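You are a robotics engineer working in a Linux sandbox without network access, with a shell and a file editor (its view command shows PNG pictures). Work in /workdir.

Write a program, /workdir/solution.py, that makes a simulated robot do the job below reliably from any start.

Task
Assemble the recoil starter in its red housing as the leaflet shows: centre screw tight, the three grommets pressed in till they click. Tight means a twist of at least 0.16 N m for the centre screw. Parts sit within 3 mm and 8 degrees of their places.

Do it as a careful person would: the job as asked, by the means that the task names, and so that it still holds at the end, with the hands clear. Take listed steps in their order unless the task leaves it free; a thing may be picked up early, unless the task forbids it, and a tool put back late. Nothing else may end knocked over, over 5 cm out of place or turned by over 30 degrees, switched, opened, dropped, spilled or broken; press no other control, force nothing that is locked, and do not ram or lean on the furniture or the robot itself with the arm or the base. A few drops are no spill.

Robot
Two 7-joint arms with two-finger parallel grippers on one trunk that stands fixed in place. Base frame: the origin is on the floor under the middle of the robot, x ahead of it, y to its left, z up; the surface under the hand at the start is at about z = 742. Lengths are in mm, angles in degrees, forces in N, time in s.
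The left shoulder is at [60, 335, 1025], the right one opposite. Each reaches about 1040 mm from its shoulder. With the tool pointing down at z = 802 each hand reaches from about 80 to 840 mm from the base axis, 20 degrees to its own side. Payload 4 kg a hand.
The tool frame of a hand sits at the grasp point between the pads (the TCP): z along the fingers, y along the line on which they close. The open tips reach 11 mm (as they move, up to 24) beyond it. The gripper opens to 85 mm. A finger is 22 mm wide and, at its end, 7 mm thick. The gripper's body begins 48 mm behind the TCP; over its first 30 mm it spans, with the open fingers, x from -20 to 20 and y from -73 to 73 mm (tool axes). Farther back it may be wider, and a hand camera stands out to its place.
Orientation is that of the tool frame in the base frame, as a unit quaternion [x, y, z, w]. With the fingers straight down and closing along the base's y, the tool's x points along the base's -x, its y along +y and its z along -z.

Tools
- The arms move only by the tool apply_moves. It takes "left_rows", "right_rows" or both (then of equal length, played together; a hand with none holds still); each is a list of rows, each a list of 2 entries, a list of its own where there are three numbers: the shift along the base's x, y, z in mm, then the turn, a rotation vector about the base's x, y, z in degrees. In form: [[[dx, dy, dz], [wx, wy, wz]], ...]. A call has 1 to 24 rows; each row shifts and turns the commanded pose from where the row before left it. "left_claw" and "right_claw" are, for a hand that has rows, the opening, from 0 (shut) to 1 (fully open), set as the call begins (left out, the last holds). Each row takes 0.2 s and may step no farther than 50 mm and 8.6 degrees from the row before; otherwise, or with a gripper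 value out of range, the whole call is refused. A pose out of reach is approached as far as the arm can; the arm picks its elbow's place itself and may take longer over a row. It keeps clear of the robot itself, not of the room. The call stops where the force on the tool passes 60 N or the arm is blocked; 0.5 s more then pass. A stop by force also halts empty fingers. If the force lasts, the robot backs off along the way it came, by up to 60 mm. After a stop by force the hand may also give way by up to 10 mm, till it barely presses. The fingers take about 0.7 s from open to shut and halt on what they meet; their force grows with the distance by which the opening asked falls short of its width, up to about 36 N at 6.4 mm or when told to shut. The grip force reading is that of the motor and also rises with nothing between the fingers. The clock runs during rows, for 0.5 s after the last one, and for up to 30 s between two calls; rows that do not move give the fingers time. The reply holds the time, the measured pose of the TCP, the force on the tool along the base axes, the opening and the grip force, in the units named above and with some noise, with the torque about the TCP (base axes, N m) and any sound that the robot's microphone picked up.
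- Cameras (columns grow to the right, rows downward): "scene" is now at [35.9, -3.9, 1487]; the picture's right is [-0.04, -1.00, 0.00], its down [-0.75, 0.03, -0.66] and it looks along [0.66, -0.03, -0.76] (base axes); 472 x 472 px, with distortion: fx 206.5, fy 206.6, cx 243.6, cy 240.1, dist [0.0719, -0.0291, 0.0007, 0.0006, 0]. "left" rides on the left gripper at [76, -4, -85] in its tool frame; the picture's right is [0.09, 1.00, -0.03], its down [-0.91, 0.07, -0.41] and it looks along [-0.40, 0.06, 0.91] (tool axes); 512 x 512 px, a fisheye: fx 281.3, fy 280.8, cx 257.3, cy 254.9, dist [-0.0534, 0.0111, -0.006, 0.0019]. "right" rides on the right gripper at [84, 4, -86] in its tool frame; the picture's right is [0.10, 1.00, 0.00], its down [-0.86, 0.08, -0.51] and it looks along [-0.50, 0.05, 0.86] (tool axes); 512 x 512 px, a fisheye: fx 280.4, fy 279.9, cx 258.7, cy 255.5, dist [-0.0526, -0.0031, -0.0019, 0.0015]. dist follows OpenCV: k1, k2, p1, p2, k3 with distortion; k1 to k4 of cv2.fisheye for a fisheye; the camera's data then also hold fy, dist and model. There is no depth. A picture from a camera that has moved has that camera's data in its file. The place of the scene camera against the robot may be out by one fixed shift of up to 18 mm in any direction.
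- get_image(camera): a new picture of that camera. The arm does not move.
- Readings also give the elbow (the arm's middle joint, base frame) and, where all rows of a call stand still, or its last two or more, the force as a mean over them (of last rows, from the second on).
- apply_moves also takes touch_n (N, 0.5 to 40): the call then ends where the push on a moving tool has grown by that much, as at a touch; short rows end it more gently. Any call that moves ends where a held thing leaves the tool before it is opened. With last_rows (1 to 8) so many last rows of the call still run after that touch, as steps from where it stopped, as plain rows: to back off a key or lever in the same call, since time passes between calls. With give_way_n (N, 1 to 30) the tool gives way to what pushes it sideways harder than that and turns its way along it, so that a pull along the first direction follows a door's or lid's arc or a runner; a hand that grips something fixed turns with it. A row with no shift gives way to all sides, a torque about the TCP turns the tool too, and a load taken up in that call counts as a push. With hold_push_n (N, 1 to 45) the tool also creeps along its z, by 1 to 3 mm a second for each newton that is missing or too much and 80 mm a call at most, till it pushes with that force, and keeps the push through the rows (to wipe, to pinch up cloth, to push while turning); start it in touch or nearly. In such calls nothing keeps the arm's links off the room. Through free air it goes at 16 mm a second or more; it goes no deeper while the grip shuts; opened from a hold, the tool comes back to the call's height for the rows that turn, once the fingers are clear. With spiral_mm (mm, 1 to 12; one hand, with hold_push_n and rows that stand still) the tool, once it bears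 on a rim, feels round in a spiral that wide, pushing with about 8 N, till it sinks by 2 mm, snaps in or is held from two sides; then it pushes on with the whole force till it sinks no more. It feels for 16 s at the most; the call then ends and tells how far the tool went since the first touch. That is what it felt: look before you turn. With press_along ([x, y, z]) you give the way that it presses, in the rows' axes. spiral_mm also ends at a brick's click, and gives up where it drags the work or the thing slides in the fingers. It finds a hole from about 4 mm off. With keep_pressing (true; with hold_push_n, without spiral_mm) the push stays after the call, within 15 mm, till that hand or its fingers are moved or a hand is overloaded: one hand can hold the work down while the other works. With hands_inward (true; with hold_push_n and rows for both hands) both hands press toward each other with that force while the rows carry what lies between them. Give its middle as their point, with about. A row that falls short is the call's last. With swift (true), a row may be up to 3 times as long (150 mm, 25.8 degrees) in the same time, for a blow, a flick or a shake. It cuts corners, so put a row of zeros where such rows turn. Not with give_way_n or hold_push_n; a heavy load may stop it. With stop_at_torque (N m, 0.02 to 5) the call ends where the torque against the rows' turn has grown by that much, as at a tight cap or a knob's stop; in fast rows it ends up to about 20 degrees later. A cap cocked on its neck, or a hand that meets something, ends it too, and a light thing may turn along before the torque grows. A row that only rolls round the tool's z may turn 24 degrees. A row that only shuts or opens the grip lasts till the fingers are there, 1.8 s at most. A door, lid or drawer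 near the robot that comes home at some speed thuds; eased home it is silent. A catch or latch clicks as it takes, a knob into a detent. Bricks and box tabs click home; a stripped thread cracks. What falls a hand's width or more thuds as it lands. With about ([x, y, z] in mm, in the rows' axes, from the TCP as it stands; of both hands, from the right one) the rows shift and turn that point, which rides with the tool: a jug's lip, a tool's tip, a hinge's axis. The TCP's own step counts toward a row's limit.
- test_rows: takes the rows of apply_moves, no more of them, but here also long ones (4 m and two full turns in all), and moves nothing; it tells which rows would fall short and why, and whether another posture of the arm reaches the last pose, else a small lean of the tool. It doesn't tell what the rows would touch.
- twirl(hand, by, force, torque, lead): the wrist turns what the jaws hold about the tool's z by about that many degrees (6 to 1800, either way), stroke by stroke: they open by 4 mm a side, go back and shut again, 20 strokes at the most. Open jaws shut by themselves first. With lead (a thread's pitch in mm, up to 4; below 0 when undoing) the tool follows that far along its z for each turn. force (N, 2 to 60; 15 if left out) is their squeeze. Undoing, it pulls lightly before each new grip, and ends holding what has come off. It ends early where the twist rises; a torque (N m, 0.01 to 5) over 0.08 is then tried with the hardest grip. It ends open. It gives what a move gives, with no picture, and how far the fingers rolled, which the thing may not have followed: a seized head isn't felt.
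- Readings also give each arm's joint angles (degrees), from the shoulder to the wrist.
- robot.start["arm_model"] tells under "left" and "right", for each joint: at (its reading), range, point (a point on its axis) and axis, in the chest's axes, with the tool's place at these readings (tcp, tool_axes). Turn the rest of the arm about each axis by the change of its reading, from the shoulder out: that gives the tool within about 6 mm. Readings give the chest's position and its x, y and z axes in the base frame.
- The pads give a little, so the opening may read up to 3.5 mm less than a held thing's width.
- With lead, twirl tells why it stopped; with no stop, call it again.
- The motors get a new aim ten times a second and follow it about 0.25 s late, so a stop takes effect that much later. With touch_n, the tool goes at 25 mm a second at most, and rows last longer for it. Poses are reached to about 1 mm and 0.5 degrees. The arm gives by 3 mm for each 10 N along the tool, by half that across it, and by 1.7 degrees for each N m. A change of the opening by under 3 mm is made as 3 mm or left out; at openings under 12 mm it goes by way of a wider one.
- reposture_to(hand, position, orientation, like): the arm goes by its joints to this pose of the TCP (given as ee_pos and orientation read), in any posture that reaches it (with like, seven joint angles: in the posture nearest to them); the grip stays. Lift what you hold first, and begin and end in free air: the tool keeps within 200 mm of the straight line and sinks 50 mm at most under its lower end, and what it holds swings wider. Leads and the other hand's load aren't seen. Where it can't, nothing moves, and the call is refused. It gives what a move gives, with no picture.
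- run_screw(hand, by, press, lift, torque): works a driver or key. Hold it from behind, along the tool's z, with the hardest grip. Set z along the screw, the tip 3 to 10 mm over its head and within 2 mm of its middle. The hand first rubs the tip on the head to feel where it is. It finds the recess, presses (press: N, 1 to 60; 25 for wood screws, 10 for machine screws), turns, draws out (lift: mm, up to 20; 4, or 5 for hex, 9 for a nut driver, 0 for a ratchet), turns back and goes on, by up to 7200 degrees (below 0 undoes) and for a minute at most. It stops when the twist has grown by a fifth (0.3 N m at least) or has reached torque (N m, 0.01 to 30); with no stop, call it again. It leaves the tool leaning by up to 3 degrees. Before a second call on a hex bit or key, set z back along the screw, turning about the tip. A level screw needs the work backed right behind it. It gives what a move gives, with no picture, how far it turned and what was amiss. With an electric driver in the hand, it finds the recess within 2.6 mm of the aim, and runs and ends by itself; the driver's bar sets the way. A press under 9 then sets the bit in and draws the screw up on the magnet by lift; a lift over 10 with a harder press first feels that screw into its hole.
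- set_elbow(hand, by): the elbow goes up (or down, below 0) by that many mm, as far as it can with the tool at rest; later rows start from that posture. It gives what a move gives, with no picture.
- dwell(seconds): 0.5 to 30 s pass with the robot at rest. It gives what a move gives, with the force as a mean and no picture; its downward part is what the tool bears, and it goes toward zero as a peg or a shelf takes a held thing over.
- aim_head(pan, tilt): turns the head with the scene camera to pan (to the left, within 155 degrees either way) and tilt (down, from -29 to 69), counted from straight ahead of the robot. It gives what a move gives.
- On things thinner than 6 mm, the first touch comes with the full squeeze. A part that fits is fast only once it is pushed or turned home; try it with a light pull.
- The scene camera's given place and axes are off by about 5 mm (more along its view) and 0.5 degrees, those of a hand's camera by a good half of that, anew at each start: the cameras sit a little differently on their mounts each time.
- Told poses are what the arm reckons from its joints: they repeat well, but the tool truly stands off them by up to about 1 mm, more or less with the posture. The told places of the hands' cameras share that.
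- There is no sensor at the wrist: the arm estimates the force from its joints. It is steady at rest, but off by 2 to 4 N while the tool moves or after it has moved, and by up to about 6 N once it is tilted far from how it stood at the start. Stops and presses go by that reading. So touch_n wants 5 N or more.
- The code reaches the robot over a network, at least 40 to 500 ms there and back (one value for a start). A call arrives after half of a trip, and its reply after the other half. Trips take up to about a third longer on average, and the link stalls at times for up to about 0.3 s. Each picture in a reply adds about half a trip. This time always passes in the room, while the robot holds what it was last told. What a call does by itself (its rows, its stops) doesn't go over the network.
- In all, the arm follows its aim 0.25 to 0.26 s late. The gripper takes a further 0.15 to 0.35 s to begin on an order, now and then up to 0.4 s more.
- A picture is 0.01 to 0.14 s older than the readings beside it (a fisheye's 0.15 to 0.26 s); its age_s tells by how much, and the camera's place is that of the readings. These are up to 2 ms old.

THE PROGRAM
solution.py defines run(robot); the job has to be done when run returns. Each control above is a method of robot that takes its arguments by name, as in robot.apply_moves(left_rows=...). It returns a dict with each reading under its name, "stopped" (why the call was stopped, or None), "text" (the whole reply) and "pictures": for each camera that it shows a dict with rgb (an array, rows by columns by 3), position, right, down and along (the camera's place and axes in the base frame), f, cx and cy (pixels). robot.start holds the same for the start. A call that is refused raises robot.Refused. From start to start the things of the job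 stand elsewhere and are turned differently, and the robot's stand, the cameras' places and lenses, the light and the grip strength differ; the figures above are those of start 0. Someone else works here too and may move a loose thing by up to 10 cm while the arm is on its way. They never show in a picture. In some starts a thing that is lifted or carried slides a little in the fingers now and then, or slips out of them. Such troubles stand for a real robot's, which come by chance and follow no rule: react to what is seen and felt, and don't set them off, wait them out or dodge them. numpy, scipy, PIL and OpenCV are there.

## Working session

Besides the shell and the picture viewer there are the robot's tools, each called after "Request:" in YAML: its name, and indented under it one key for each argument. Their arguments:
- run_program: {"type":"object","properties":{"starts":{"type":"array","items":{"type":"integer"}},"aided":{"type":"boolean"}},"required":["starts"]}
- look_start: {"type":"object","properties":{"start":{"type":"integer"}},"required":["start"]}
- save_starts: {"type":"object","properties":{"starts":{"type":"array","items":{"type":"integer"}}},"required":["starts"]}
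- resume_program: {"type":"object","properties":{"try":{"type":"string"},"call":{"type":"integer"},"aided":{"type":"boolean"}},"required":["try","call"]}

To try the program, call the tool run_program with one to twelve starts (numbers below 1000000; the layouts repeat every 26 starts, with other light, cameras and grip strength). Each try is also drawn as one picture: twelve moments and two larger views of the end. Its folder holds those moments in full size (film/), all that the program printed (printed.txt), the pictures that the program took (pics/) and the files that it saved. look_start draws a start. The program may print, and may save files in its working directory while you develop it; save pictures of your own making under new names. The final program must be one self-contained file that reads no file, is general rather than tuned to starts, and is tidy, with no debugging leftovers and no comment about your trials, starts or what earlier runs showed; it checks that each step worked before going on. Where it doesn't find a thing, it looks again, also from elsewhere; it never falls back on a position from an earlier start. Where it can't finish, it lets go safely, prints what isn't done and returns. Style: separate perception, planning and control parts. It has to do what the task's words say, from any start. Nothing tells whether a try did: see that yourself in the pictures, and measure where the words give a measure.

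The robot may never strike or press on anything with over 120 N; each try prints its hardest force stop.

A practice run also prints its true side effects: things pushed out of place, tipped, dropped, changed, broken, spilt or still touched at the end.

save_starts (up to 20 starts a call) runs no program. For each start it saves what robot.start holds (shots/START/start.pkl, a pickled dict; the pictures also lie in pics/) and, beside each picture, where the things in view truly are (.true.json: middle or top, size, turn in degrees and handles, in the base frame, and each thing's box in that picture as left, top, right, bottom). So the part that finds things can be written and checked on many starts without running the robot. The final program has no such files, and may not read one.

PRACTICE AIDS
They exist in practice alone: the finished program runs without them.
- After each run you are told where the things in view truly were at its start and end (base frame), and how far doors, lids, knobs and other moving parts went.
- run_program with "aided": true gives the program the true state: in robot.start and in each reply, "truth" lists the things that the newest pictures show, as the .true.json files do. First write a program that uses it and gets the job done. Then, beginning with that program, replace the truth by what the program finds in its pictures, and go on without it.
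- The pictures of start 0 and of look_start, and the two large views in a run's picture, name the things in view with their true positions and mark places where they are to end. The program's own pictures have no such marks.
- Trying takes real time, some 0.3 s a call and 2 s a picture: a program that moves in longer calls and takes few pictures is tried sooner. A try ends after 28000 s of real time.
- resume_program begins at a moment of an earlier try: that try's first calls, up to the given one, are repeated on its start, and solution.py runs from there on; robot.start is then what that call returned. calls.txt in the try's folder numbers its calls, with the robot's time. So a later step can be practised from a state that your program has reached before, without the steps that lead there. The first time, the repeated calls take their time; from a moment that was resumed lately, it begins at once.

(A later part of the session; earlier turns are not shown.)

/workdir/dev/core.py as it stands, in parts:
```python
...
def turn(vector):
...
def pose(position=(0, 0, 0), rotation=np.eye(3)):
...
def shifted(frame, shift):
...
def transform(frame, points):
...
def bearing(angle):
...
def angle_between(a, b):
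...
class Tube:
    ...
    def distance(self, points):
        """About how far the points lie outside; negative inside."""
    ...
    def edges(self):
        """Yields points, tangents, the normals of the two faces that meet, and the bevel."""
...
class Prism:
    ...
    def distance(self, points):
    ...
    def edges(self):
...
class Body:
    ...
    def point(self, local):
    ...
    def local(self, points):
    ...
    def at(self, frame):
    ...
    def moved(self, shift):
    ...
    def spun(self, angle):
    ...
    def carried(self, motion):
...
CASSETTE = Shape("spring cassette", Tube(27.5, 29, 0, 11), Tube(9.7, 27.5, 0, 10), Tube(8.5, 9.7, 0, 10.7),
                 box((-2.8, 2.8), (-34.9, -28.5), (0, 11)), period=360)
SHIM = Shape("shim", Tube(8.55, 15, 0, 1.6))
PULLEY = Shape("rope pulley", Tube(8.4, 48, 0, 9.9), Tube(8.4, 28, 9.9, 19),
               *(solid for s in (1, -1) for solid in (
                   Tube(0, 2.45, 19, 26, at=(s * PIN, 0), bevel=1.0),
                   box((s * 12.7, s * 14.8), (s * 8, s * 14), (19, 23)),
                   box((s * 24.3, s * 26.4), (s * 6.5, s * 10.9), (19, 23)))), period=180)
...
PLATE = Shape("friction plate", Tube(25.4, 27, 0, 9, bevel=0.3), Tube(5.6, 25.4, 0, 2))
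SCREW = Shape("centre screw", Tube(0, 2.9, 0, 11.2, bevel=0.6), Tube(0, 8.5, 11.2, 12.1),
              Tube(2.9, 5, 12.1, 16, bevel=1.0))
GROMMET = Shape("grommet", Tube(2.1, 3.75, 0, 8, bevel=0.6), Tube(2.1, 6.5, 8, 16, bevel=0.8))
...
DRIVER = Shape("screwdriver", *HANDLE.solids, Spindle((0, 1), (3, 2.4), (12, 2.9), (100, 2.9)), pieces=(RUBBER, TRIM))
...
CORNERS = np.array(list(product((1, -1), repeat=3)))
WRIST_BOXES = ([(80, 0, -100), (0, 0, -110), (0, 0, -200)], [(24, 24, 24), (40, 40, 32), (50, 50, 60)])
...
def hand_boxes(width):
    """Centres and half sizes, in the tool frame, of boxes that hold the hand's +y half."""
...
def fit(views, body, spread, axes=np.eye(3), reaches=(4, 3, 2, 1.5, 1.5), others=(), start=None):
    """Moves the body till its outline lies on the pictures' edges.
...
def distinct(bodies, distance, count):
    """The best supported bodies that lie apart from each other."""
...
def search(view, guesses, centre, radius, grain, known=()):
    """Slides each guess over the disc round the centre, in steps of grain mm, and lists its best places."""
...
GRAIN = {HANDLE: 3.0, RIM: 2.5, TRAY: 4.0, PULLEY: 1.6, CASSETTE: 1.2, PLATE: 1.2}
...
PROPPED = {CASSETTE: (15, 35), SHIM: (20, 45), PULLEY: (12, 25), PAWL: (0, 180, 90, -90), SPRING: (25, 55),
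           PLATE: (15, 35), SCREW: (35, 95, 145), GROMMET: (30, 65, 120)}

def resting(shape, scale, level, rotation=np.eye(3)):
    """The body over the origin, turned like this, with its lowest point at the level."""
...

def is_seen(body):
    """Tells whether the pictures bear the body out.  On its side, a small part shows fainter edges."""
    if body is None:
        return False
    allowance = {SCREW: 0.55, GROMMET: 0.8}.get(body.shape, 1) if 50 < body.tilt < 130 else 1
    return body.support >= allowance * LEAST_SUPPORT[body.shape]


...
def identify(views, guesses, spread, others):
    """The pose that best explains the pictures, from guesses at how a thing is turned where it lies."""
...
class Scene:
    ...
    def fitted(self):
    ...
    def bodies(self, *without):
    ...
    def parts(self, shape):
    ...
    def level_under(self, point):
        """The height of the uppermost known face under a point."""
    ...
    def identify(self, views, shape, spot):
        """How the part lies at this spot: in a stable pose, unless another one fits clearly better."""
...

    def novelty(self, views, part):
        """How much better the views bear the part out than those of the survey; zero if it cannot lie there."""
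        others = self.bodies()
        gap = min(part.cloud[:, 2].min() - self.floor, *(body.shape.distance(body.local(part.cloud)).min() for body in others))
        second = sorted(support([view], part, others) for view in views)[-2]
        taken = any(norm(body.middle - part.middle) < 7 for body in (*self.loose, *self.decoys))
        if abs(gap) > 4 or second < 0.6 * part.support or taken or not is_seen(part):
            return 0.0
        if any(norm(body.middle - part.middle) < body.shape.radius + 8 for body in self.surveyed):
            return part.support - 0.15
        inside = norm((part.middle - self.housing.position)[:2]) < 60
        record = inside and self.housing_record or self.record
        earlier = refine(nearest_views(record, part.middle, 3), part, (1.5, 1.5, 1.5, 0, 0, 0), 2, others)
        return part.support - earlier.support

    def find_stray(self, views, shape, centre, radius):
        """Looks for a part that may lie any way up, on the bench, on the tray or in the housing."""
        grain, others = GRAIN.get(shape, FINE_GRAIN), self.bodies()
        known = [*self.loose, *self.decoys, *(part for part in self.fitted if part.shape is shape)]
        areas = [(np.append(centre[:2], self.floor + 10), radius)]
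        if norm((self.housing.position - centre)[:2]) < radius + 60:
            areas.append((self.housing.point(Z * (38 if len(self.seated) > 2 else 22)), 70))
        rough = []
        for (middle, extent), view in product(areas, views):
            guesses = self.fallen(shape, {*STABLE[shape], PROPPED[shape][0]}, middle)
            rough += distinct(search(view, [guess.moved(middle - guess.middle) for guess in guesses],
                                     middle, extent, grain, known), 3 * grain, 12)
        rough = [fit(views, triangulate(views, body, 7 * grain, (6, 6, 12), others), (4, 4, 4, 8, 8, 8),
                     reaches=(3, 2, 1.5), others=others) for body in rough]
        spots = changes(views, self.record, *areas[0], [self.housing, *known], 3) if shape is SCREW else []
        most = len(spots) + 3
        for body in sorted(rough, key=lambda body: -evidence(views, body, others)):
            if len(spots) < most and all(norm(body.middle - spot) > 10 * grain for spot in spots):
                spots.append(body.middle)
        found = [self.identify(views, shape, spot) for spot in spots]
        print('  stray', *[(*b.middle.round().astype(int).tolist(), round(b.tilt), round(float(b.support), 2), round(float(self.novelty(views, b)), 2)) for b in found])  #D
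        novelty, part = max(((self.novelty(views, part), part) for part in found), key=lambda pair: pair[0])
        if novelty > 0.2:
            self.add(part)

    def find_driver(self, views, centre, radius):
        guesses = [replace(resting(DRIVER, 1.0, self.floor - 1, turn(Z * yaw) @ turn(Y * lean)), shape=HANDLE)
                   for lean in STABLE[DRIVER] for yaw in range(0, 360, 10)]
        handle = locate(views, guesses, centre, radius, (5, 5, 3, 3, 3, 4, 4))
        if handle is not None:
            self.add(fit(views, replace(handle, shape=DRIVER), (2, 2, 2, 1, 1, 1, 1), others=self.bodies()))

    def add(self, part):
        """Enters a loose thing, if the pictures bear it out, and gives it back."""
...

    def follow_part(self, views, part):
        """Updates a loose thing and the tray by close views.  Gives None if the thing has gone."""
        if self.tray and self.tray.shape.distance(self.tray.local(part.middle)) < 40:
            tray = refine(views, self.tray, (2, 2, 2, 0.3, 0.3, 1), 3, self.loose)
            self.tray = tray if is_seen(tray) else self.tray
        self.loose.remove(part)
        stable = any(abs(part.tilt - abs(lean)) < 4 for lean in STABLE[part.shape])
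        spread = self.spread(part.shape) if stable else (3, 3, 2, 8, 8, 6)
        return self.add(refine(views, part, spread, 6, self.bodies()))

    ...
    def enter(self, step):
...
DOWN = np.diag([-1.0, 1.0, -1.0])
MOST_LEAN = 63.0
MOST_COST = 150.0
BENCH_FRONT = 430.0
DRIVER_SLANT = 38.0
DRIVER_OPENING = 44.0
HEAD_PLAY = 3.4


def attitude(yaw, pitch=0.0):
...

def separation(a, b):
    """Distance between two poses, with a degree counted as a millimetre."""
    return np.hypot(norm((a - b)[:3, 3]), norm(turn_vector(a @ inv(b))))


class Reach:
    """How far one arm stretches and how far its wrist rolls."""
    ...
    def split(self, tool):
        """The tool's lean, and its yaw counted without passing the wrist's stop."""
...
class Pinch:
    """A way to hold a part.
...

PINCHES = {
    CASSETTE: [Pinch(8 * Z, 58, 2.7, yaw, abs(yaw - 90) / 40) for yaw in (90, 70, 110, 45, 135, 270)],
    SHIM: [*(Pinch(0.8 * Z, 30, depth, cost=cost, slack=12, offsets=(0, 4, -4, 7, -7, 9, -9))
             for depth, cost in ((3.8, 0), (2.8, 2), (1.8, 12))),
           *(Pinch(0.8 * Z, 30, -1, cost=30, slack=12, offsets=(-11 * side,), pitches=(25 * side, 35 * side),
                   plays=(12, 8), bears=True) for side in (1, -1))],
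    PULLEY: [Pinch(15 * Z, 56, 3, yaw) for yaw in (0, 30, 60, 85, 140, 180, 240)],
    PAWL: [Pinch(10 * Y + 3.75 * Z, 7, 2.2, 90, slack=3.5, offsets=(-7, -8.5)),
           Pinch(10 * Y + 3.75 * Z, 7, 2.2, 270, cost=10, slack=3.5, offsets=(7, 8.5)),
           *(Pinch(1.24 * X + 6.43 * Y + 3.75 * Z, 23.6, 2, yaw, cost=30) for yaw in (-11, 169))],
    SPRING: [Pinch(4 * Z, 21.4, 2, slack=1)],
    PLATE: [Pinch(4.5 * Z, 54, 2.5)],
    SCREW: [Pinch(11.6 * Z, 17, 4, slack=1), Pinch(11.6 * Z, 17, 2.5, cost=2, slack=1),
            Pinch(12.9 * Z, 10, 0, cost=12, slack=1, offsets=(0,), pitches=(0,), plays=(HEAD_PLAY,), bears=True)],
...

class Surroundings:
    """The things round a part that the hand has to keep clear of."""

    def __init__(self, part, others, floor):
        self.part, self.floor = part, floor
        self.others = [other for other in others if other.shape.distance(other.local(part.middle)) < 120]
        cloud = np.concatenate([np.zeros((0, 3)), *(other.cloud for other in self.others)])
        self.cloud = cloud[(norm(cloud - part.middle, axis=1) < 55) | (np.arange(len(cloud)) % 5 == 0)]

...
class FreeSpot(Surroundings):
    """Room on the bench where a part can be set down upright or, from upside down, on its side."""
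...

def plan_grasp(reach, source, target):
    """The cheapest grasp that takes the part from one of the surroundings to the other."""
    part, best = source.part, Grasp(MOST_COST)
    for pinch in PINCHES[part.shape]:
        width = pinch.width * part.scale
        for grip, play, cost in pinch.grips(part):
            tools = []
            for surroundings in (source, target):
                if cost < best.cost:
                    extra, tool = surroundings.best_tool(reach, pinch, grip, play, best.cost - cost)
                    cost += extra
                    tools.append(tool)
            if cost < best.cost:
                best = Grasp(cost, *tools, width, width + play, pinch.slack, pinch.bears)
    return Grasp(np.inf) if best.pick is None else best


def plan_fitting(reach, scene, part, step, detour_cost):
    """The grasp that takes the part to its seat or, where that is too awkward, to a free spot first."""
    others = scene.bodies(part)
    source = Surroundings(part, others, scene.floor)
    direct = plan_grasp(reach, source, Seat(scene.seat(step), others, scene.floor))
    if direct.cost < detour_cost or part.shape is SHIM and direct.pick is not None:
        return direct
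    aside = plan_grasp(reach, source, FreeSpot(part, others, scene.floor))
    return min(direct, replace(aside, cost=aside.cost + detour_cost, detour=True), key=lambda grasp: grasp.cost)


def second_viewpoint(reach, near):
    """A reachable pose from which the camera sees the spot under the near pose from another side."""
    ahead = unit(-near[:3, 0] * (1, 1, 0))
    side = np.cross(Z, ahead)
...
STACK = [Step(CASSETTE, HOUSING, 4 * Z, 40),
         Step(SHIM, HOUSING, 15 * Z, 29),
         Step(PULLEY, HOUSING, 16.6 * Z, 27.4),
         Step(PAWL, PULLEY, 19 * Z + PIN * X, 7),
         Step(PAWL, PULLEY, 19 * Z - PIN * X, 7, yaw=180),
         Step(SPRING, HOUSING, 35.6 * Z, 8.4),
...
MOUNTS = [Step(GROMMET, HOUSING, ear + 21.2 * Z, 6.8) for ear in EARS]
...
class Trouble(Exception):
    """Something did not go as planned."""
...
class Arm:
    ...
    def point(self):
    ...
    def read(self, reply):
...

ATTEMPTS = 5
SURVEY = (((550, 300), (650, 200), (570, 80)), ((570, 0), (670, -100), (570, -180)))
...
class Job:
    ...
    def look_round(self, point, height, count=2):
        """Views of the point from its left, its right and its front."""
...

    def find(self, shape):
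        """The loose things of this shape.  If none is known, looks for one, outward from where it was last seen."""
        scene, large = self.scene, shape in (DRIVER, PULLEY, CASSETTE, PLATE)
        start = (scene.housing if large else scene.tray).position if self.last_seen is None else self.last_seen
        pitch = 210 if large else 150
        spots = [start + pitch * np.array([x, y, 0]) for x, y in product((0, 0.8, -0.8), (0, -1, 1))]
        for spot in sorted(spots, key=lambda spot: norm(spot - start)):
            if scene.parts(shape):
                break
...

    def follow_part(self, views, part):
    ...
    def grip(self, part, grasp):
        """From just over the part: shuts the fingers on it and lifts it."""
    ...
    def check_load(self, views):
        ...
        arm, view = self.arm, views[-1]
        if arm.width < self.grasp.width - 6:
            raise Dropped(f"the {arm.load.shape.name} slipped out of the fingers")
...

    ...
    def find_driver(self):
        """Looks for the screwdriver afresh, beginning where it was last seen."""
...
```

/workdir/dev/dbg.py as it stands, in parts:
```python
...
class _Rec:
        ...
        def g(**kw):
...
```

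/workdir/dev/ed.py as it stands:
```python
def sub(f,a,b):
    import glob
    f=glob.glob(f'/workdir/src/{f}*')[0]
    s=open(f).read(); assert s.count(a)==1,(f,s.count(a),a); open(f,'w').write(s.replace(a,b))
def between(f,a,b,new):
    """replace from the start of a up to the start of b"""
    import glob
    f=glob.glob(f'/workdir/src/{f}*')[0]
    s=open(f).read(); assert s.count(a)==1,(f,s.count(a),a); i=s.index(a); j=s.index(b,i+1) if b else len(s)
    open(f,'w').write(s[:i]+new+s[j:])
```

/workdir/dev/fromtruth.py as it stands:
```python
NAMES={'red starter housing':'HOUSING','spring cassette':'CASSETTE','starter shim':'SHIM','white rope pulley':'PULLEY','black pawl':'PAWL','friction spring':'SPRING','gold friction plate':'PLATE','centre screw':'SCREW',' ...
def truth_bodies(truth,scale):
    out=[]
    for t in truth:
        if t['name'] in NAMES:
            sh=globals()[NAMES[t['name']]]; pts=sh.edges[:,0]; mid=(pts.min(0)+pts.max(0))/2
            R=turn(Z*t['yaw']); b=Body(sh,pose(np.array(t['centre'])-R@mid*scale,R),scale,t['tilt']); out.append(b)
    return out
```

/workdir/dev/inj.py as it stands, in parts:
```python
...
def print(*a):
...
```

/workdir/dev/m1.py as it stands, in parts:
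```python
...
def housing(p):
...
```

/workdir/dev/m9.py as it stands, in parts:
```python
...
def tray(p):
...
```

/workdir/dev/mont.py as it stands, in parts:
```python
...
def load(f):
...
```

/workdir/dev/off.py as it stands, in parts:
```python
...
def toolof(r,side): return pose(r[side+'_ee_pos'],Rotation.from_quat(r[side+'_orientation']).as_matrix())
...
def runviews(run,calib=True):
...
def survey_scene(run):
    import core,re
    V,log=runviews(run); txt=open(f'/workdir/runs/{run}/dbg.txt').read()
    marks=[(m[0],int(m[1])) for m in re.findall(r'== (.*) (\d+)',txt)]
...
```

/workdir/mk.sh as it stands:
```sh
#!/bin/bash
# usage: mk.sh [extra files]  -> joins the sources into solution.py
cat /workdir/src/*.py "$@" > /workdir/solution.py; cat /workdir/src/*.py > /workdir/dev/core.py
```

Request:
resume_program:
  try: "028_start10"
  call: 127
  aided: true

```text
start 10: the program crashed; ended at 602 s after 87 calls; force stops 0; side effects: rs shell is still touched; picture: runs/029_start10/film.png
truly, at the start (base frame, mm): red starter housing middle [590.0, 68.0, 759.0], turned -99.0 degrees; spring cassette middle [515.0, 190.0, 742.0], turned -51.0 degrees; starter shim middle [589.0, -69.0, 751.0], turned -93.0 degrees; white rope pulley middle [655.0, 229.0, 749.0], turned -95.0 degrees; black pawl middle [661.0, -66.0, 750.0], turned -8.0 degrees; black pawl middle [627.0, -59.0, 750.0], turned -8.0 degrees; friction spring middle [593.0, -116.0, 750.0], turned -89.0 degrees; gold friction plate middle [590.0, 342.0, 741.0], turned -81.0 degrees; centre screw middle [673.0, -114.0, 754.0], turned -81.0 degrees; rubber grommet middle [549.0, -52.0, 754.0], turned -90.0 degrees; rubber grommet middle [515.0, -106.0, 754.0],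 turned -85.0 degrees; rubber grommet middle [536.0, -141.0, 755.0], turned -88.0 degrees; orange ring nut middle [577.0, -298.0, 747.0], turned -33.0 degrees; new filter middle [455.0, 500.0, 763.0], turned -111.0 degrees; red neck ring middle [671.0, -409.0, 739.0]; cross screwdriver middle [730.0, 78.0, 751.0], turned -89.0 degrees
truly, at the end (base frame, mm): red starter housing middle [590.0, 87.0, 759.0], turned -96.0 degrees; spring cassette middle [580.0, 87.0, 746.0], turned -96.0 degrees; starter shim middle [595.0, 14.0, 737.0], turned -134.0 degrees; white rope pulley middle [655.0, 229.0, 749.0], turned -95.0 degrees; black pawl middle [661.0, -66.0, 750.0], turned -8.0 degrees; black pawl middle [627.0, -59.0, 750.0], turned -8.0 degrees; friction spring middle [593.0, -116.0, 750.0], turned -89.0 degrees; gold friction plate middle [590.0, 342.0, 741.0], turned -81.0 degrees; centre screw middle [673.0, -114.0, 754.0], turned -81.0 degrees; rubber grommet middle [549.0, -52.0, 754.0], turned -90.0 degrees; rubber grommet middle [515.0, -106.0, 754.0], turned -85.0 degrees; rubber grommet middle [536.0, -141.0, 755.0], turned -88.0 degrees; cross screwdriver middle [730.0, 78.0, 751.0], turned -89.0 degrees; new filter middle [455.0, 500.0, 763.0], turned -111.0 degrees; recoil starter leaflet middle [899.0, 70.0, 863.0], turned -83.0 degrees; orange ring nut middle [577.0, -298.0, 747.0], turned -33.0 degrees
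Traceback (most recent call last):
  File "solution.py", line 2060, in run
    try: _run(rec)
         ~~~~^^^^^
  File "solution.py", line 2035, in run
    arm.travel(shifted(tool,14*Z),0,W+play); arm.settle(shifted(tool,6*Z),0.6)
                                             ~~~~~~~~~~^^^^^^^^^^^^^^^^^^^^^^^
  File "solution.py", line 1465, in settle
    raise Trouble(f"the {self.side} arm does not get to its place")
<run_path>.Trouble: the right arm does not get to its place
```

```bash
cd /workdir && cat > /tmp/t.py <<'E'
from off import *
log=pickle.load(open(f'/workdir/runs/{sys.argv[1]}/log.pkl','rb')); np.set_printoptions(precision=1)
def rel(r):
    t=[t for t in r.get('truth',[]) if 'shim' in t['name']]
    return (transform(inv(toolof(r,'right')),t[0]['centre']),t[0]['tilt']) if t else None
for i,(n,kw,r) in enumerate(log):
    if kw.get('right_claw')==0: print(i,rel(log[i-1][2]),log[i-1][2]['right_ee_pos'],'->',rel(r),r['right_width'],r['right_ee_pos'],[log[j][2].get('right_width') for j in range(i+1,min(i+4,len(log)))])
E
./py /tmp/t.py 029_start10
```

```text
8 (array([-10.4, -11.2,  24.1]), 180) [613.2, -30.6, 761.4] -> (array([ -9.9, -11.4,  24.5]), 180) 5.6 [613.5, -30.2, 761.3] [5.6, 5.6, 5.6]
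24 (array([-11.1, -11.5,  23.8]), 180) [613.7, -20.7, 763.1] -> (array([-11. , -10.6,  24.7]), 180) 0.0 [614.0, -20.5, 763.9] [0.0, 0.0, 0.0]
42 (array([-10.9, -11.6,  23.6]), 180) [611.6, -31.0, 761.4] -> (array([-11.4, -10.9,  22.9]), 180) 5.6 [611.1, -30.2, 761.2] [5.6, 5.6, 5.6]
58 (array([-10.1,   0. ,  23.1]), 180) [604.1, -29.9, 760.5] -> (array([ 5.1, -4.8, 39. ]), 180) 0.0 [604.8, -30.2, 761.0] [0.0, 0.0, 0.0]
76 (array([-11.1,   0.2,  23.1]), 180) [592.1, -9.4, 761.2] -> (array([-0.2,  1. , 34.2]), 180) 0.0 [591.8, -9.9, 761.3] [0.0, 0.0, 0.0]
```

```bash
cd /workdir && cat > /tmp/e.py <<'E'
from ed import *
between('30',"           *(Pinch(0.8 * Z, 30, -1, cost=30","    PULLEY: [Pinch",'''           *(Pinch(11.8 * Y + 0.8 * Z, 6.45, -1, cost=5, offsets=(-12 * side,), pitches=(45 * side,), plays=(7,),
                   bears=True) for side in (1, -1))],
''')
sub('30',""" or part.shape is SHIM and direct.pick is not None:
        return direct
    aside = plan_grasp(reach, source, FreeSpot(part, others, scene.floor))
""",""":
        return direct
    if part.shape is SHIM:
        spot = Surroundings(part.at(pose(scene.tray.point(RIB_TOP))), others, scene.floor)
    else:
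        spot = FreeSpot(part, others, scene.floor)
    aside = plan_grasp(reach, source, spot)
""")
sub('30',"HEAD_PLAY = 3.4\n","HEAD_PLAY = 3.4\nRIB_TOP = np.array([-29.5, 5.3, 18.0])\n")
sub('50',"if arm.width < self.grasp.width - 6:","if arm.width < max(self.grasp.width - 6, 2):")
E
./py /tmp/e.py; ./mk.sh
cat > dev/fail.py <<'E'
# fail.py RUN name [pics]: per attempt, the truth at its start and the debug lines
from off import *
import re
run,name=sys.argv[1:3]; V,log=runviews(run); txt=open(f'/workdir/runs/{run}/dbg.txt').read(); np.set_printoptions(precision=0)
key=re.sub(r' \d','',name); ims=[]
secs=[s for s in txt.split('== ')[1:] if name in s.split('\n')[0].rsplit(' ',1)[0]]
sel=eval(sys.argv[3]) if len(sys.argv)>3 else range(len(secs))
for j,sec in enumerate(secs):
    if j not in sel: continue
    L=sec.strip().split('\n'); k=int(L[0].split()[-1]); vs=[V[i] for i in V if i>k][:3]
    T={tuple(map(int,t['centre'])):t['tilt'] for v in vs for t in v.truth if key in t['name'] and 'driver' not in t['name']}
    out=[re.sub(r'\s+',' ',l).replace('. ',' ').replace('.]',']').replace('False','F').replace(', ',',')[:112] for l in L[1:] if not l.startswith(('  housing','  in hand','  load','  pulley'))]
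    print(j,k,*[f'{c}:{t}'.replace(' ','') for c,t in T.items()]); print('  ',';'.join(out))
E
for s in 8 9 10; do echo S$s; ./py dev/fail.py 028_start$s pawl | awk 'NR%2==1{h=$0;next} /cannot|met some|not found/{if(c++<2){print h; print}}' | cut -c1-420; done
```

```text
S8
2 332 (608,62,767):0 (623,-57,735):90
    stray (619,-53,735,86,0.7,0.69) (619,-53,735,86,0.7,0.69) (649,-235,733,115,0.58,0.0); see pawl [621.4 -50.4 735 ] 86 -140 0.7;the pawl: the pawl cannot be gripped as it lies.
3 340 (608,62,767):0 (623,-57,735):90
    stray (619,-52,734,86,0.71,0.7) (619,-52,734,86,0.7,0.7) (517,-234,736,86,0.31,0.0); see pawl [622 -50 733.8] 86 -141 0.71;the pawl: the pawl cannot be gripped as it lies.
S9
2 292 (612,22,784):0 (648,-100,761):180
    stray (643,-105,762,180,0.71,0.56) (696,-157,754,86,0.51,0.16) (652,-98,763,86,0.48,0.0); see pawl [ 643.4 -104.7 765 ] 180 127 0.71; see pawl [ 643.8 -104.4 765.2] 180 127 0.78; grasp right 117.7 [-25 -28 -42] [ 57 20 -71] [5.8 5.5 9.9] 5 True; down True [-0.4 0.1 9.1];the pawl: the fingers met something over the pawl.
3 308 (612,22,784):0 (648,-100,761):180
    stray (643,-105,762,180,0.77,0.62) (653,-98,763,86,0.45,0.0) (572,-204,747,86,0.52,0.0); see pawl [ 642.9 -104.6 765.7] 180 126 0.77; see pawl [ 643.3 -104.1 765.4] 180 126 0.83; grasp right 126.1 [-26 -28 -42] [ 57 20 -71] [5.8 5.5 9.9] 5 True; down True [-0.4 0.3 8.9];the pawl: the fingers met something over the pawl.
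S10
2 282 (589,55,773):0 (653,-14,740):180
    stray (658,-11,740,180,0.72,0.72) (658,-11,740,180,0.72,0.72) (562,-194,742,112,0.53,-0.14); see pawl [658 -11.3 743.6] 180 -62 0.72; see pawl [657.9 -10.1 744.1] 180 -62 0.61; grasp right 76.6 [ 28 -53 -152] [ -0 -38 -0] [ 0 3.6 -2.9] 9 True; down F [-0.7 0 -0.3]; width 0.0; stray (450,27,743,86,0.64,0.61) (449,15,743,86,0.56,0.54) (394,2,755,86,0.51,0.0); see pawl [446.3 27.1 742.5] 86 178 0.64;the pawl: the pa
3 319 (589,55,773):0 (450,22,741):90
    stray (396,-48,758,86,0.48,0.0) (393,-36,746,86,0.56,0.33) (394,-11,756,86,0.47,0.0); see pawl [396.4 -35.6 745.3] 86 3 0.56;the pawl: the pawl cannot be gripped as it lies.
```

```bash
cd /workdir && sed -n 306,320p src/10_geometry.py | cut -c1-170; for s in 9 10 11; do echo S$s; ./py dev/fail.py 028_start$s "centre screw" "(1,2)" | cut -c1-330; done; for s in 8 9 10 11; do echo S$s; ./py dev/fail.py 028_start$s "grommet 3" "(1,3,4)" | cut -c1-400; done
```

```text
                   Tube(0, 2.45, 19, 26, at=(s * PIN, 0), bevel=1.0),
                   box((s * 12.7, s * 14.8), (s * 8, s * 14), (19, 23)),
                   box((s * 24.3, s * 26.4), (s * 6.5, s * 10.9), (19, 23)))), period=180)
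PAWL = Shape("pawl", Tube(2.95, 5.3, 0, 7.5, bevel=0.4),
             Prism([(-3.5, 3), (3.5, 3), (3.5, 18.1), (-3.5, 14.3)], 0, 7.5, bevel=0.3), period=360)
SPRING = Shape("friction spring", Tube(9.2, 10.7, 0, 8, bevel=0.4))
PLATE = Shape("friction plate", Tube(25.4, 27, 0, 9, bevel=0.3), Tube(5.6, 25.4, 0, 2))
SCREW = Shape("centre screw", Tube(0, 2.9, 0, 11.2, bevel=0.6), Tube(0, 8.5, 11.2, 12.1),
              Tube(2.9, 5, 12.1, 16, bevel=1.0))
GROMMET = Shape("grommet", Tube(2.1, 3.75, 0, 8, bevel=0.6), Tube(2.1, 6.5, 8, 16, bevel=0.8))
RUBBER = Shape("rubber", Spindle((125, 12.6), (133, 14), (143, 15.6), (153, 16.1), (185, 16.1)))
TRIM = Shape("trim", Spindle((100, 8), (101.5, 11), (105, 13), (111, 13.2), (118, 12.4), (125, 12.2)),
             Spindle((185, 16.5), (191, 16.3), (196, 13.5), (200, 7)))
HANDLE = Shape("screwdriver", *RUBBER.solids, *TRIM.solids, pieces=(RUBBER, TRIM))
DRIVER = Shape("screwdriver", *HANDLE.solids, Spindle((0, 1), (3, 2.4), (12, 2.9), (100, 2.9)), pieces=(RUBBER, TRIM))
S9
1 526 (682,-100,765):0
    stray (695,-26,753,180,0.62,0.62) (695,-26,753,180,0.62,0.62) (643,-104,764,0,0.25,0.0) (682,-101,773,180,0.75,; see screw [695.5 -25.9 760.8] 180 -180 0.62;the centre screw: the centre screw cannot be gripped as it lies.
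2 534 (682,-100,765):0
    stray (696,-26,752,180,0.59,0.59) (643,-105,765,0,0.25,0.0) (682,-101,765,0,0.64,0.62) (682,-101,765,0,0.64,0.6; see screw [ 682.4 -100.7 757.8] 0 0 0.64; see screw [ 682.4 -100.5 757.8] 1 0 0.64; grasp right 2.2 [ -0 -0 -30] [ -0 0 -10] [-0 0 7.6] 5 F; down F [ 0.5 0.1 -0.1]; width 0.1; insert [ 0.2 -0.3 -0.1] F [-0.2 -0.2 
S10
1 521 (638,-51,751):61
    stray (616,-28,741,180,0.68,0.67) (616,-28,741,180,0.68,0.67) (638,-52,751,63,0.47,0.32) (616,-28,741,180,0.68,; see screw [615.6 -27.8 748.4] 180 -180 0.68;the centre screw: the centre screw cannot be gripped as it lies.
2 529 (638,-51,751):61
    stray (615,-28,741,180,0.63,0.62) (615,-28,741,180,0.63,0.62) (638,-51,752,63,0.39,0.24) (615,-28,741,180,0.63,; see screw [615.3 -27.8 749.1] 180 -180 0.63;the centre screw: the centre screw cannot be gripped as it lies.
S11
1 535 (684,-158,761):22
    stray (809,-227,743,63,0.32,0.0) (555,-163,763,180,0.06,0.0) (559,-107,762,0,0.09,0.0) (639,-54,748,180,0.65,0.; see screw [638.6 -53.8 756.1] 180 -180 0.65;the centre screw: the centre screw cannot be gripped as it lies.
2 543 (684,-158,761):22
    stray (808,-227,747,63,0.26,0.0) (639,-54,748,178,0.62,0.55) (565,-125,760,63,0.15,0.0) (639,-54,748,180,0.62,0; see screw [638.5 -54 756.4] 180 -180 0.62;the centre screw: the centre screw cannot be gripped as it lies.
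S8
1 756 (547,-7,737):90 (663,82,759):0 (572,132,759):0
    stray (547,-7,737,90,0.53,0.49) (627,-56,736,90,0.46,0.46) (627,-56,735,90,0.47,0.46); see rommet [549 -14.2 737.4] 90 -74 0.53; see rommet [548.2 -14 737.7] 90 -78 0.64; grasp left 38.8 [-42 -19 100] [ 35 -29 51] [-4.4 0.8 6.2] 5 F; down F [ 0.6 -0 -0.4]; width -1.0; test drop
3 789 (567,54,761):90 (663,82,759):0 (572,132,759):0
    stray (567,54,762,90,0.45,0.41) (622,-62,734,90,0.5,0.49) (654,32,733,90,0.31,0.0); see rommet [616.3 -67.4 734.4] 90 -141 0.5; see rommet [616.4 -69.1 733.8] 93 -138 0.37;grommet 3: the grommet is no longer where it was.
4 802 (567,54,761):90 (663,82,759):0 (572,132,759):0
    stray (567,53,762,90,0.47,0.43) (628,-58,733,90,0.5,0.0) (653,32,731,90,0.34,0.0); see rommet [567.1 45.7 761.7] 90 -85 0.47;grommet 3: the grommet cannot be gripped as it lies.;FAILED;The starter is assembled.
S9
1 693 (664,40,776):0 (577,90,776):0 (483,-158,754):90
    stray (643,-105,762,180,0.42,0.0) (694,-26,750,90,0.34,0.0) (640,3,752,90,0.32,0.0); stray (643,-104,762,180,0.64,0.49) (643,-104,762,180,0.65,0.5) (695,-27,752,90,0.34,0.0); see rommet [ 643.3 -104.3 769.8] 180 -180 0.65; see rommet [ 645.4 -102.8 770.1] 179 180 0.22;grommet 3: the grommet is no longer where it was.
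3 732 (664,40,776):0 (577,90,776):0 (483,-158,754):90
    stray (653,-102,762,90,0.41,0.0) (571,-4,754,90,0.13,0.0) (695,-26,749,90,0.32,0.0); stray (696,-29,750,0,0.29,0.0) (731,-193,753,90,0.25,0.0) (825,-72,755,90,0.16,0.0); stray (483,-159,754,90,0.58,0.58) (408,-90,753,111,0.64,0.0) (642,5,753,90,0.49,0.0); see rommet [ 487.3 -153.2 754.3] 90 54 0.58; see rommet [ 487.1 -151.8 754.3] 90 -123 0.49; grasp right 37.7 [ 31 -21 -125] [ 34 -40 40] [-3
4 769 (664,40,776):0 (577,90,776):0 (486,-136,754):90
    stray (486,-138,755,90,0.62,0.62) (404,-139,754,90,0.43,0.0) (486,-138,755,90,0.62,0.62); see rommet [ 479.2 -139.6 755.1] 90 15 0.62; see rommet [ 479.2 -139 756.3] 90 15 0.73; grasp right 27.7 [-12 43 15] [ 16 -42 20] [-2.3 0 8.3] 9 F; down F [ 0.2 0.1 -0.4]; width -1.4; insert [0.1 0.1 0.3] True [0.5 0.7 6.5] 2 call 799; insert [ 0.1 0.1 -0 ] True [0.4 0 6.6] -2 call 813;grommet 3: the grom
S10
1 698 (643,68,765):0 (561,130,765):0 (639,-169,743):90
    stray (639,-169,743,90,0.41,0.0) (600,60,774,90,0.51,0.51) (639,-169,743,90,0.4,0.0); see rommet [606.4 64.5 773.7] 90 -151 0.51; see rommet [603.1 66 772.1] 90 -130 0.21;grommet 3: the grommet is no longer where it was.
3 742 (643,68,765):0 (561,130,765):0 (639,-169,743):90
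    stray (446,15,743,90,0.42,0.0) (447,27,742,90,0.31,0.0) (593,22,743,90,0.19,0.0); stray (447,25,743,90,0.44,0.0) (612,-26,739,0,0.35,0.0) (530,65,744,90,0.27,0.0); stray (393,-188,739,90,0.32,0.0) (547,-201,741,90,0.31,0.0) (362,-112,763,74,0.6,0.0); stray (340,159,743,90,0.46,0.0) (358,113,743,90,0.22,0.0) (358,113,743,90,0.21,0.0); stray (639,-169,743,90,0.55,0.55) (615,-28,743,90,0.26,0.0) 
4 799 (643,68,765):0 (561,130,765):0 (648,-131,754):180
    stray (648,-131,754,180,0.64,0.62) (720,-198,743,90,0.2,0.0) (536,-205,743,90,0.14,0.0); see rommet [ 648.3 -131.2 761.6] 180 180 0.64; see rommet [ 648.4 -131 761.8] 179 180 0.68; grasp right 91.4 [ 13 -36 20] [ 52 30 -60] [ 4 -1.5 18.5] 9 True; down True [-0.3 0.4 9 ];grommet 3: the fingers met something over the grommet.;FAILED;The starter is assembled.
S11
1 749 (562,60,772):0 (655,3,772):0 (514,-192,760):92
    stray (514,-192,760,90,0.6,0.48) (608,-10,780,76,0.6,0.6) (589,-17,785,90,0.33,0.0); see rommet [611.9 -3.5 777.7] 76 -146 0.6; see rommet [612 -2.6 779.2] 80 -153 0.34;grommet 3: the grommet is no longer where it was.
3 775 (562,60,772):0 (655,3,772):0 (514,-192,760):92
    stray (635,-30,767,90,0.28,0.0) (659,18,748,90,0.28,0.0) (636,-76,747,90,0.34,0.0); stray (640,-19,753,90,0.53,0.53) (657,16,747,90,0.14,0.0) (661,-55,747,90,0.35,0.0); see rommet [631.9 -17 752.8] 90 158 0.53;grommet 3: the grommet cannot be gripped as it lies.
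4 789 (562,60,772):0 (655,3,772):0 (514,-192,760):92
    stray (537,-9,746,90,0.49,0.0) (551,43,749,90,0.34,0.0) (536,-4,746,90,0.53,0.0); stray (638,-53,747,90,0.33,0.0) (639,-53,748,90,0.36,0.0) (639,-51,749,90,0.36,0.0); stray (409,-64,745,90,0.31,0.0) (561,51,752,90,0.36,0.0) (600,59,747,90,0.23,0.0); stray (514,-192,760,90,0.63,0.51) (514,-192,760,90,0.63,0.5) (611,-2,777,96,0.72,0.0); see rommet [ 516.1 -183.8 760.2] 90 77 0.63; see rommet [ 5
```

```bash
cd /workdir && cat > /tmp/e.py <<'E'
from ed import *
between('30',"class Surroundings:","def plan_grasp(",'''def hand_points(width, opening):
    """Points of the hand, in the tool frame, that are the first to meet something."""
    centres, halves = np.concatenate([hand_boxes(width), hand_boxes(opening), WRIST_BOXES], 1)
    corners = (centres + halves * CORNERS[:, None]).reshape(-1, 3)
    corners = np.concatenate([corners, corners[corners[:, 2] > 5] - 6 * Z])
    return np.concatenate([corners, corners * (1, -1, 1)])


class Surroundings:
    """The things round a part that the hand has to keep clear of."""

    def __init__(self, part, others, floor):
        self.part, self.floor = part, floor
        self.others = [other for other in others if other.shape.distance(other.local(part.middle)) < 120]
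        cloud = np.concatenate([np.zeros((0, 3)), *(other.cloud for other in self.others)])
        self.cloud = cloud[(norm(cloud - part.middle, axis=1) < 55) | (np.arange(len(cloud)) % 5 == 0)]
        self.frames = [part.spun(spin).frame for spin in ((0,) if part.shape.period else range(0, 360, 10))]

    def gaps(self, tool, grip, width, opening):
        """Yields the gaps that are left round the hand while its jaws move between the two widths."""
        corners = transform(tool, hand_points(width, opening))
        yield corners[:, 2].min() - self.floor
        own = transform(inv(grip), self.part.shape.edges[:, 0] * self.part.scale)
        points = np.concatenate([transform(inv(tool), self.cloud), own[abs(own[:, 1]) > width / 2 + 0.3]])
        points[:, 1] = abs(points[:, 1])
        centres, halves = np.concatenate([hand_boxes(width), hand_boxes(opening), WRIST_BOXES], 1)
        beyond = abs(points[:, None] - centres) - halves
        yield (norm(np.maximum(beyond, 0), axis=2) + np.minimum(beyond.max(2), 0)).min(initial=np.inf)
        yield from (other.shape.distance(other.local(corners)).min() for other in self.others)

    def tools(self, pinch, grip):
        """The tool poses that have the part in this grip, each with a cost of its own."""
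        return [(frame @ grip, 0) for frame in self.frames]

    def best_tool(self, reach, pinch, grip, play, limit):
        """The cheapest tool pose that has the part in this grip, with its cost."""
        width, best = pinch.width * self.part.scale, None
        options = [(reach.effort(tool) + cost, tool) for tool, cost in self.tools(pinch, grip) if points_down(tool)]
        for effort, tool in sorted(options, key=lambda option: option[0]):
            if effort >= limit:
                break
            cost = effort
            for gap in self.gaps(tool, grip, width, width + play):
                cost = max(cost, effort + 12 * np.exp(-gap / 0.7))
                if cost >= limit:
                    break
            else:
                limit, best = cost, tool
        return (np.inf if best is None else limit), best


class Seat(Surroundings):
    """The surroundings of a part where it is to be fitted."""

    def tools(self, pinch, grip):
        return [(shifted(frame @ grip, pinch.slack * Z), 0) for frame in self.frames]


class FreeSpot(Surroundings):
    """Room on the bench where a part can be set down: upright, from upside down on its side, or else anyhow."""

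    def __init__(self, part, others, floor):
        def merit(spot):
            gap = min(other.shape.distance(other.local(spot + 5 * Z)) for other in others)
            return min(gap, part.shape.radius + 50) - 0.1 * norm(spot - part.middle) - 0.3 * max(0, spot[0] - 540)

        centre = others[0].position
        spots = [centre + radius * bearing(angle) for radius in (110, 140, 170) for angle in range(75, 286, 15)]
        spot = max((spot for spot in spots if spot[0] > BENCH_FRONT), key=merit)
        super().__init__(part.moved(spot - part.middle), others, floor)

    def tools(self, pinch, grip):
        part, width = self.part, pinch.width * self.part.scale
        held, hand = part.at(inv(grip)), hand_points(width, width + pinch.plays[0])
        top_heavy = part.shape in (SCREW, GROMMET)
        leans = (82, -82, 105, -105) if part.tilt > 120 else (0,) if top_heavy else (0, 25, -25)
        turns = [(turn(lean * bearing(pinch.yaw + 90)) @ grip[:3, :3], (abs(lean) - leans[0]) / 2) for lean in leans]
        for rotation, cost in (*turns, (DOWN, 70)):
            if points_down(rotation):
                under_part, under_hand = -(held.cloud @ rotation[2]).min(), -(hand @ rotation[2]).min()
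                height = max(under_part + 0.5, under_hand + 2.5)
                fall = (height - under_part) * (4 if top_heavy and part.tilt <= 120 else 0.6)
                for yaw in range(0, 360, 30):
                    axes = turn(Z * yaw) @ rotation
                    origin = (part.middle - axes @ held.middle) * (1, 1, 0) + (self.floor + height) * Z
                    yield pose(origin, axes), cost + fall


''')
sub('30','''def separation(a, b):''','''def points_down(tool):
    return -tool[2, 2] > np.cos(np.radians(MOST_LEAN))


def separation(a, b):''')
sub('30',"""           *(Pinch(1.24 * X + 6.43 * Y + 3.75 * Z, 23.6, 2, yaw, cost=30) for yaw in (-11, 169))],""","""           *(Pinch(1.24 * X + 6.43 * Y + 3.75 * Z, 23.6, 2, yaw, cost=30) for yaw in (-11, 169)),
           *(Pinch(6.4 * Y + 3.75 * Z, 23.4, 1.5, yaw, cost=32) for yaw in (-5, 175, 5, 185))],""")
sub('30',"    SCREW: [Pinch(11.6 * Z, 17, 4, slack=1), Pinch(11.6 * Z, 17, 2.5, cost=2, slack=1),","    SCREW: [Pinch(11.6 * Z, 17, 4, slack=1), Pinch(11.6 * Z, 17, 2.5, cost=2, slack=1, offsets=WIDE_OFFSETS),")
sub('30',"offsets=(0, 4, -4, 7, -7, 9, -9))","offsets=WIDE_OFFSETS)")
sub('30',"PINCHES = {","WIDE_OFFSETS = (0, 4, -4, 7, -7, 9, -9)\nPINCHES = {")
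sub('30',"BENCH_FRONT = 430.0","BENCH_FRONT = 450.0")
sub('25',"SCREW: (35, 95, 145)","SCREW: (25, 45, 95, 140)")
# stray search: candidates are confirmed from close by
between('25',"    def find_stray(self","        grain, others = GRAIN",'''    def strays(self, views, shape, centre, radius):
        """What may be the part, any way up on the bench, on the tray or in the housing; the likeliest first."""
''')
between('25',"        novelty, part = max(((self.novelty","    def find_driver",'''        rated = [replace(part, support=self.novelty(views, part, 0.75)) for part in found]
        return [part for part in distinct(rated, 10, 3) if part.support > 0.15]

    def confirm(self, views, stray):
        """Tells whether views from round a stray part bear it out.  If so, enters it."""
        part = self.identify(views, stray.shape, stray.middle)
        print('  confirm', part.middle, round(part.tilt), round(part.support, 2), round(self.novelty(views, part), 2))  #D
        if self.novelty(views, part) > 0.2:
            return self.add(part) is not None
        self.doubted += [stray] * 2
        return False

''')
sub('25',"    def novelty(self, views, part):","    def novelty(self, views, part, strictness=1.0):")
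sub('25',"or taken or not is_seen(part):","or taken or not is_seen(part, strictness):")
sub('25',"def is_seen(body):","def is_seen(body, strictness=1.0):")
sub('25',"body.support >= allowance *","body.support >= strictness * allowance *")
between('50',"    def find(self, shape)","    def follow_part(",'''    def search(self, shape, spot, pitch):
        """Looks for a thing round one spot.  Tells whether it is there."""
        scene = self.scene
        views = self.look_round(spot + 12 * self.failures * bearing(110 * self.failures), 0.77 * pitch, 3)
        if shape is DRIVER:
            return scene.find_driver(views, spot, 280)
        return any(scene.confirm(self.look_round(stray.middle, 0.65 * pitch, 3), stray)
                   for stray in scene.strays(views, shape, spot, 0.85 * pitch))

    def find(self, shape):
        """The loose things of this shape.  If one is missing, looks for it, outward from where it was last seen."""
        scene, large = self.scene, shape in (DRIVER, PULLEY, CASSETTE, PLATE)
        needed = max(1, [step.shape for step in (STACK + MOUNTS)[len(scene.seated):]].count(shape))
        if len(scene.parts(shape)) < needed:
            start = (scene.housing if large else scene.tray).position if self.last_seen is None else self.last_seen
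            pitch = 210 if large else 150
            spots = [start + pitch * np.array([x, y, 0]) for x, y in product((0, -0.8, 0.8), (0, -1, 1))]
            spots = sorted((spot for spot in spots if 380 < spot[0] < 880), key=lambda spot: norm(spot - start))
            for spot in spots[:1] if scene.parts(shape) else spots:
                if self.search(shape, spot, pitch):
                    break
        if not scene.parts(shape):
            raise Trouble(f"the {shape.name} was not found")
        return scene.parts(shape)

''')
sub('25',"""        if handle is not None:
            self.add(fit(views, replace(handle, shape=DRIVER), (2, 2, 2, 1, 1, 1, 1), others=self.bodies()))
""","""        driver = handle and fit(views, replace(handle, shape=DRIVER), (2, 2, 2, 1, 1, 1, 1), others=self.bodies())
        return self.add(driver) is not None
""")
sub('50',"ATTEMPTS = 5","ATTEMPTS = 7")
E
./py /tmp/e.py; ./mk.sh
cat > dev/pl.py <<'E'
# synthetic planning test: fallen parts at random spots
from off import *
import core
core.print=lambda *a:None
sc,V,log,marks=survey_scene(sys.argv[1]); rng=np.random.default_rng(int(sys.argv[2])); R=[Reach(log[0][2],s) for s in ('left','right')]
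base=list(sc.loose); steps=STACK+MOUNTS
for k,leans in ((1,(0,)),(3,(86,-86,180)),(5,(90,)),(7,(63,180)),(8,(90,180))):
    step=steps[k]; sc.seated=[]
    for s in steps[:k]: sc.enter(s)
    for lean in leans:
      res=[]; t0=time.time()
      for rep in range(3):
        sc.loose=[b for b in base if b.shape in [s.shape for s in steps[k+1:]]]
        while True:
            spot=sc.tray.point([rng.uniform(-95,80),rng.uniform(-120,120),40]); l=sc.level_under(spot)
            p=resting(step.shape,sc.housing.scale,l+.4,turn(Z*rng.uniform(0,360))@turn(Y*lean)); p=p.moved((spot-p.middle)*(1,1,0))
            if min(o.shape.distance(o.local(p.cloud)).min() for o in sc.bodies())>-.2: break
        sc.loose.append(p); g,r=min(((plan_fitting(r,sc,p,step,35),r) for r in R),key=lambda x:x[0].cost)
        res.append('none' if g.pick is None else f"{g.cost:.0f}{'D'*g.detour} {[round(angle_between(-Z,t[:3,2])) for t in (g.pick,g.place)]} t{p.carried(g.place@inv(g.pick)).tilt:.0f}")
      print(step.shape.name,lean,res,round(time.time()-t0),flush=True)
E
(./py dev/pl.py 026_start1 1 > /tmp/o1 2>&1 & ./py dev/pl.py 026_start3 2 > /tmp/o2 2>&1; wait); cat /tmp/o1 /tmp/o2
```

```text
shim 0 ['44 [8, 8] t0', '50 [0, 0] t0', '39 [0, 0] t0'] 115
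pawl 86 ['100D [26, 35] t25', 'none', '98D [21, 42] t25'] 15
pawl -86 ['184D [34, 0] t120', '100D [26, 35] t25', '104D [19, 42] t25'] 10
pawl 180 ['105D [30, 45] t105', 'none', '73D [60, 38] t82'] 4
friction spring 90 ['29 [37, 53] t0', '48 [30, 60] t0', '72D [31, 35] t25'] 25
centre screw 63 ['19 [10, 53] t0', 'none', '15 [27, 38] t0'] 46
centre screw 180 ['68D [30, 45] t105', '79D [45, 30] t105', '71D [45, 30] t105'] 41
grommet 90 ['29 [45, 45] t0', '28 [31, 60] t0', '36 [37, 53] t0'] 22
grommet 180 ['73D [38, 37] t105', '73D [38, 37] t105', '73D [38, 37] t105'] 36
shim 0 ['38 [0, 0] t0', '0 [0, 0] t0', '62D [45, 45] t0'] 52
pawl 86 ['112D [19, 42] t25', '94D [42, 20] t25', '184D [13, 0] t98'] 11
pawl -86 ['136D [6, 58] t25', '103D [19, 42] t25', '92D [49, 38] t0'] 13
pawl 180 ['106D [30, 45] t105', '122D [45, 30] t105', '83D [45, 30] t105'] 5
friction spring 90 ['52 [30, 60] t0', 'none', '66D [25, 42] t25'] 20
centre screw 63 ['21 [10, 53] t0', '21 [3, 60] t0', '24 [9, 60] t0'] 45
centre screw 180 ['73D [45, 30] t105', '72D [45, 30] t105', '85D [60, 38] t82'] 30
grommet 90 ['28 [30, 60] t0', '86D [30, 60] t0', '111D [10, 0] t90'] 24
grommet 180 ['73D [38, 37] t105', '78D [45, 30] t105', '75D [30, 45] t105'] 34
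```

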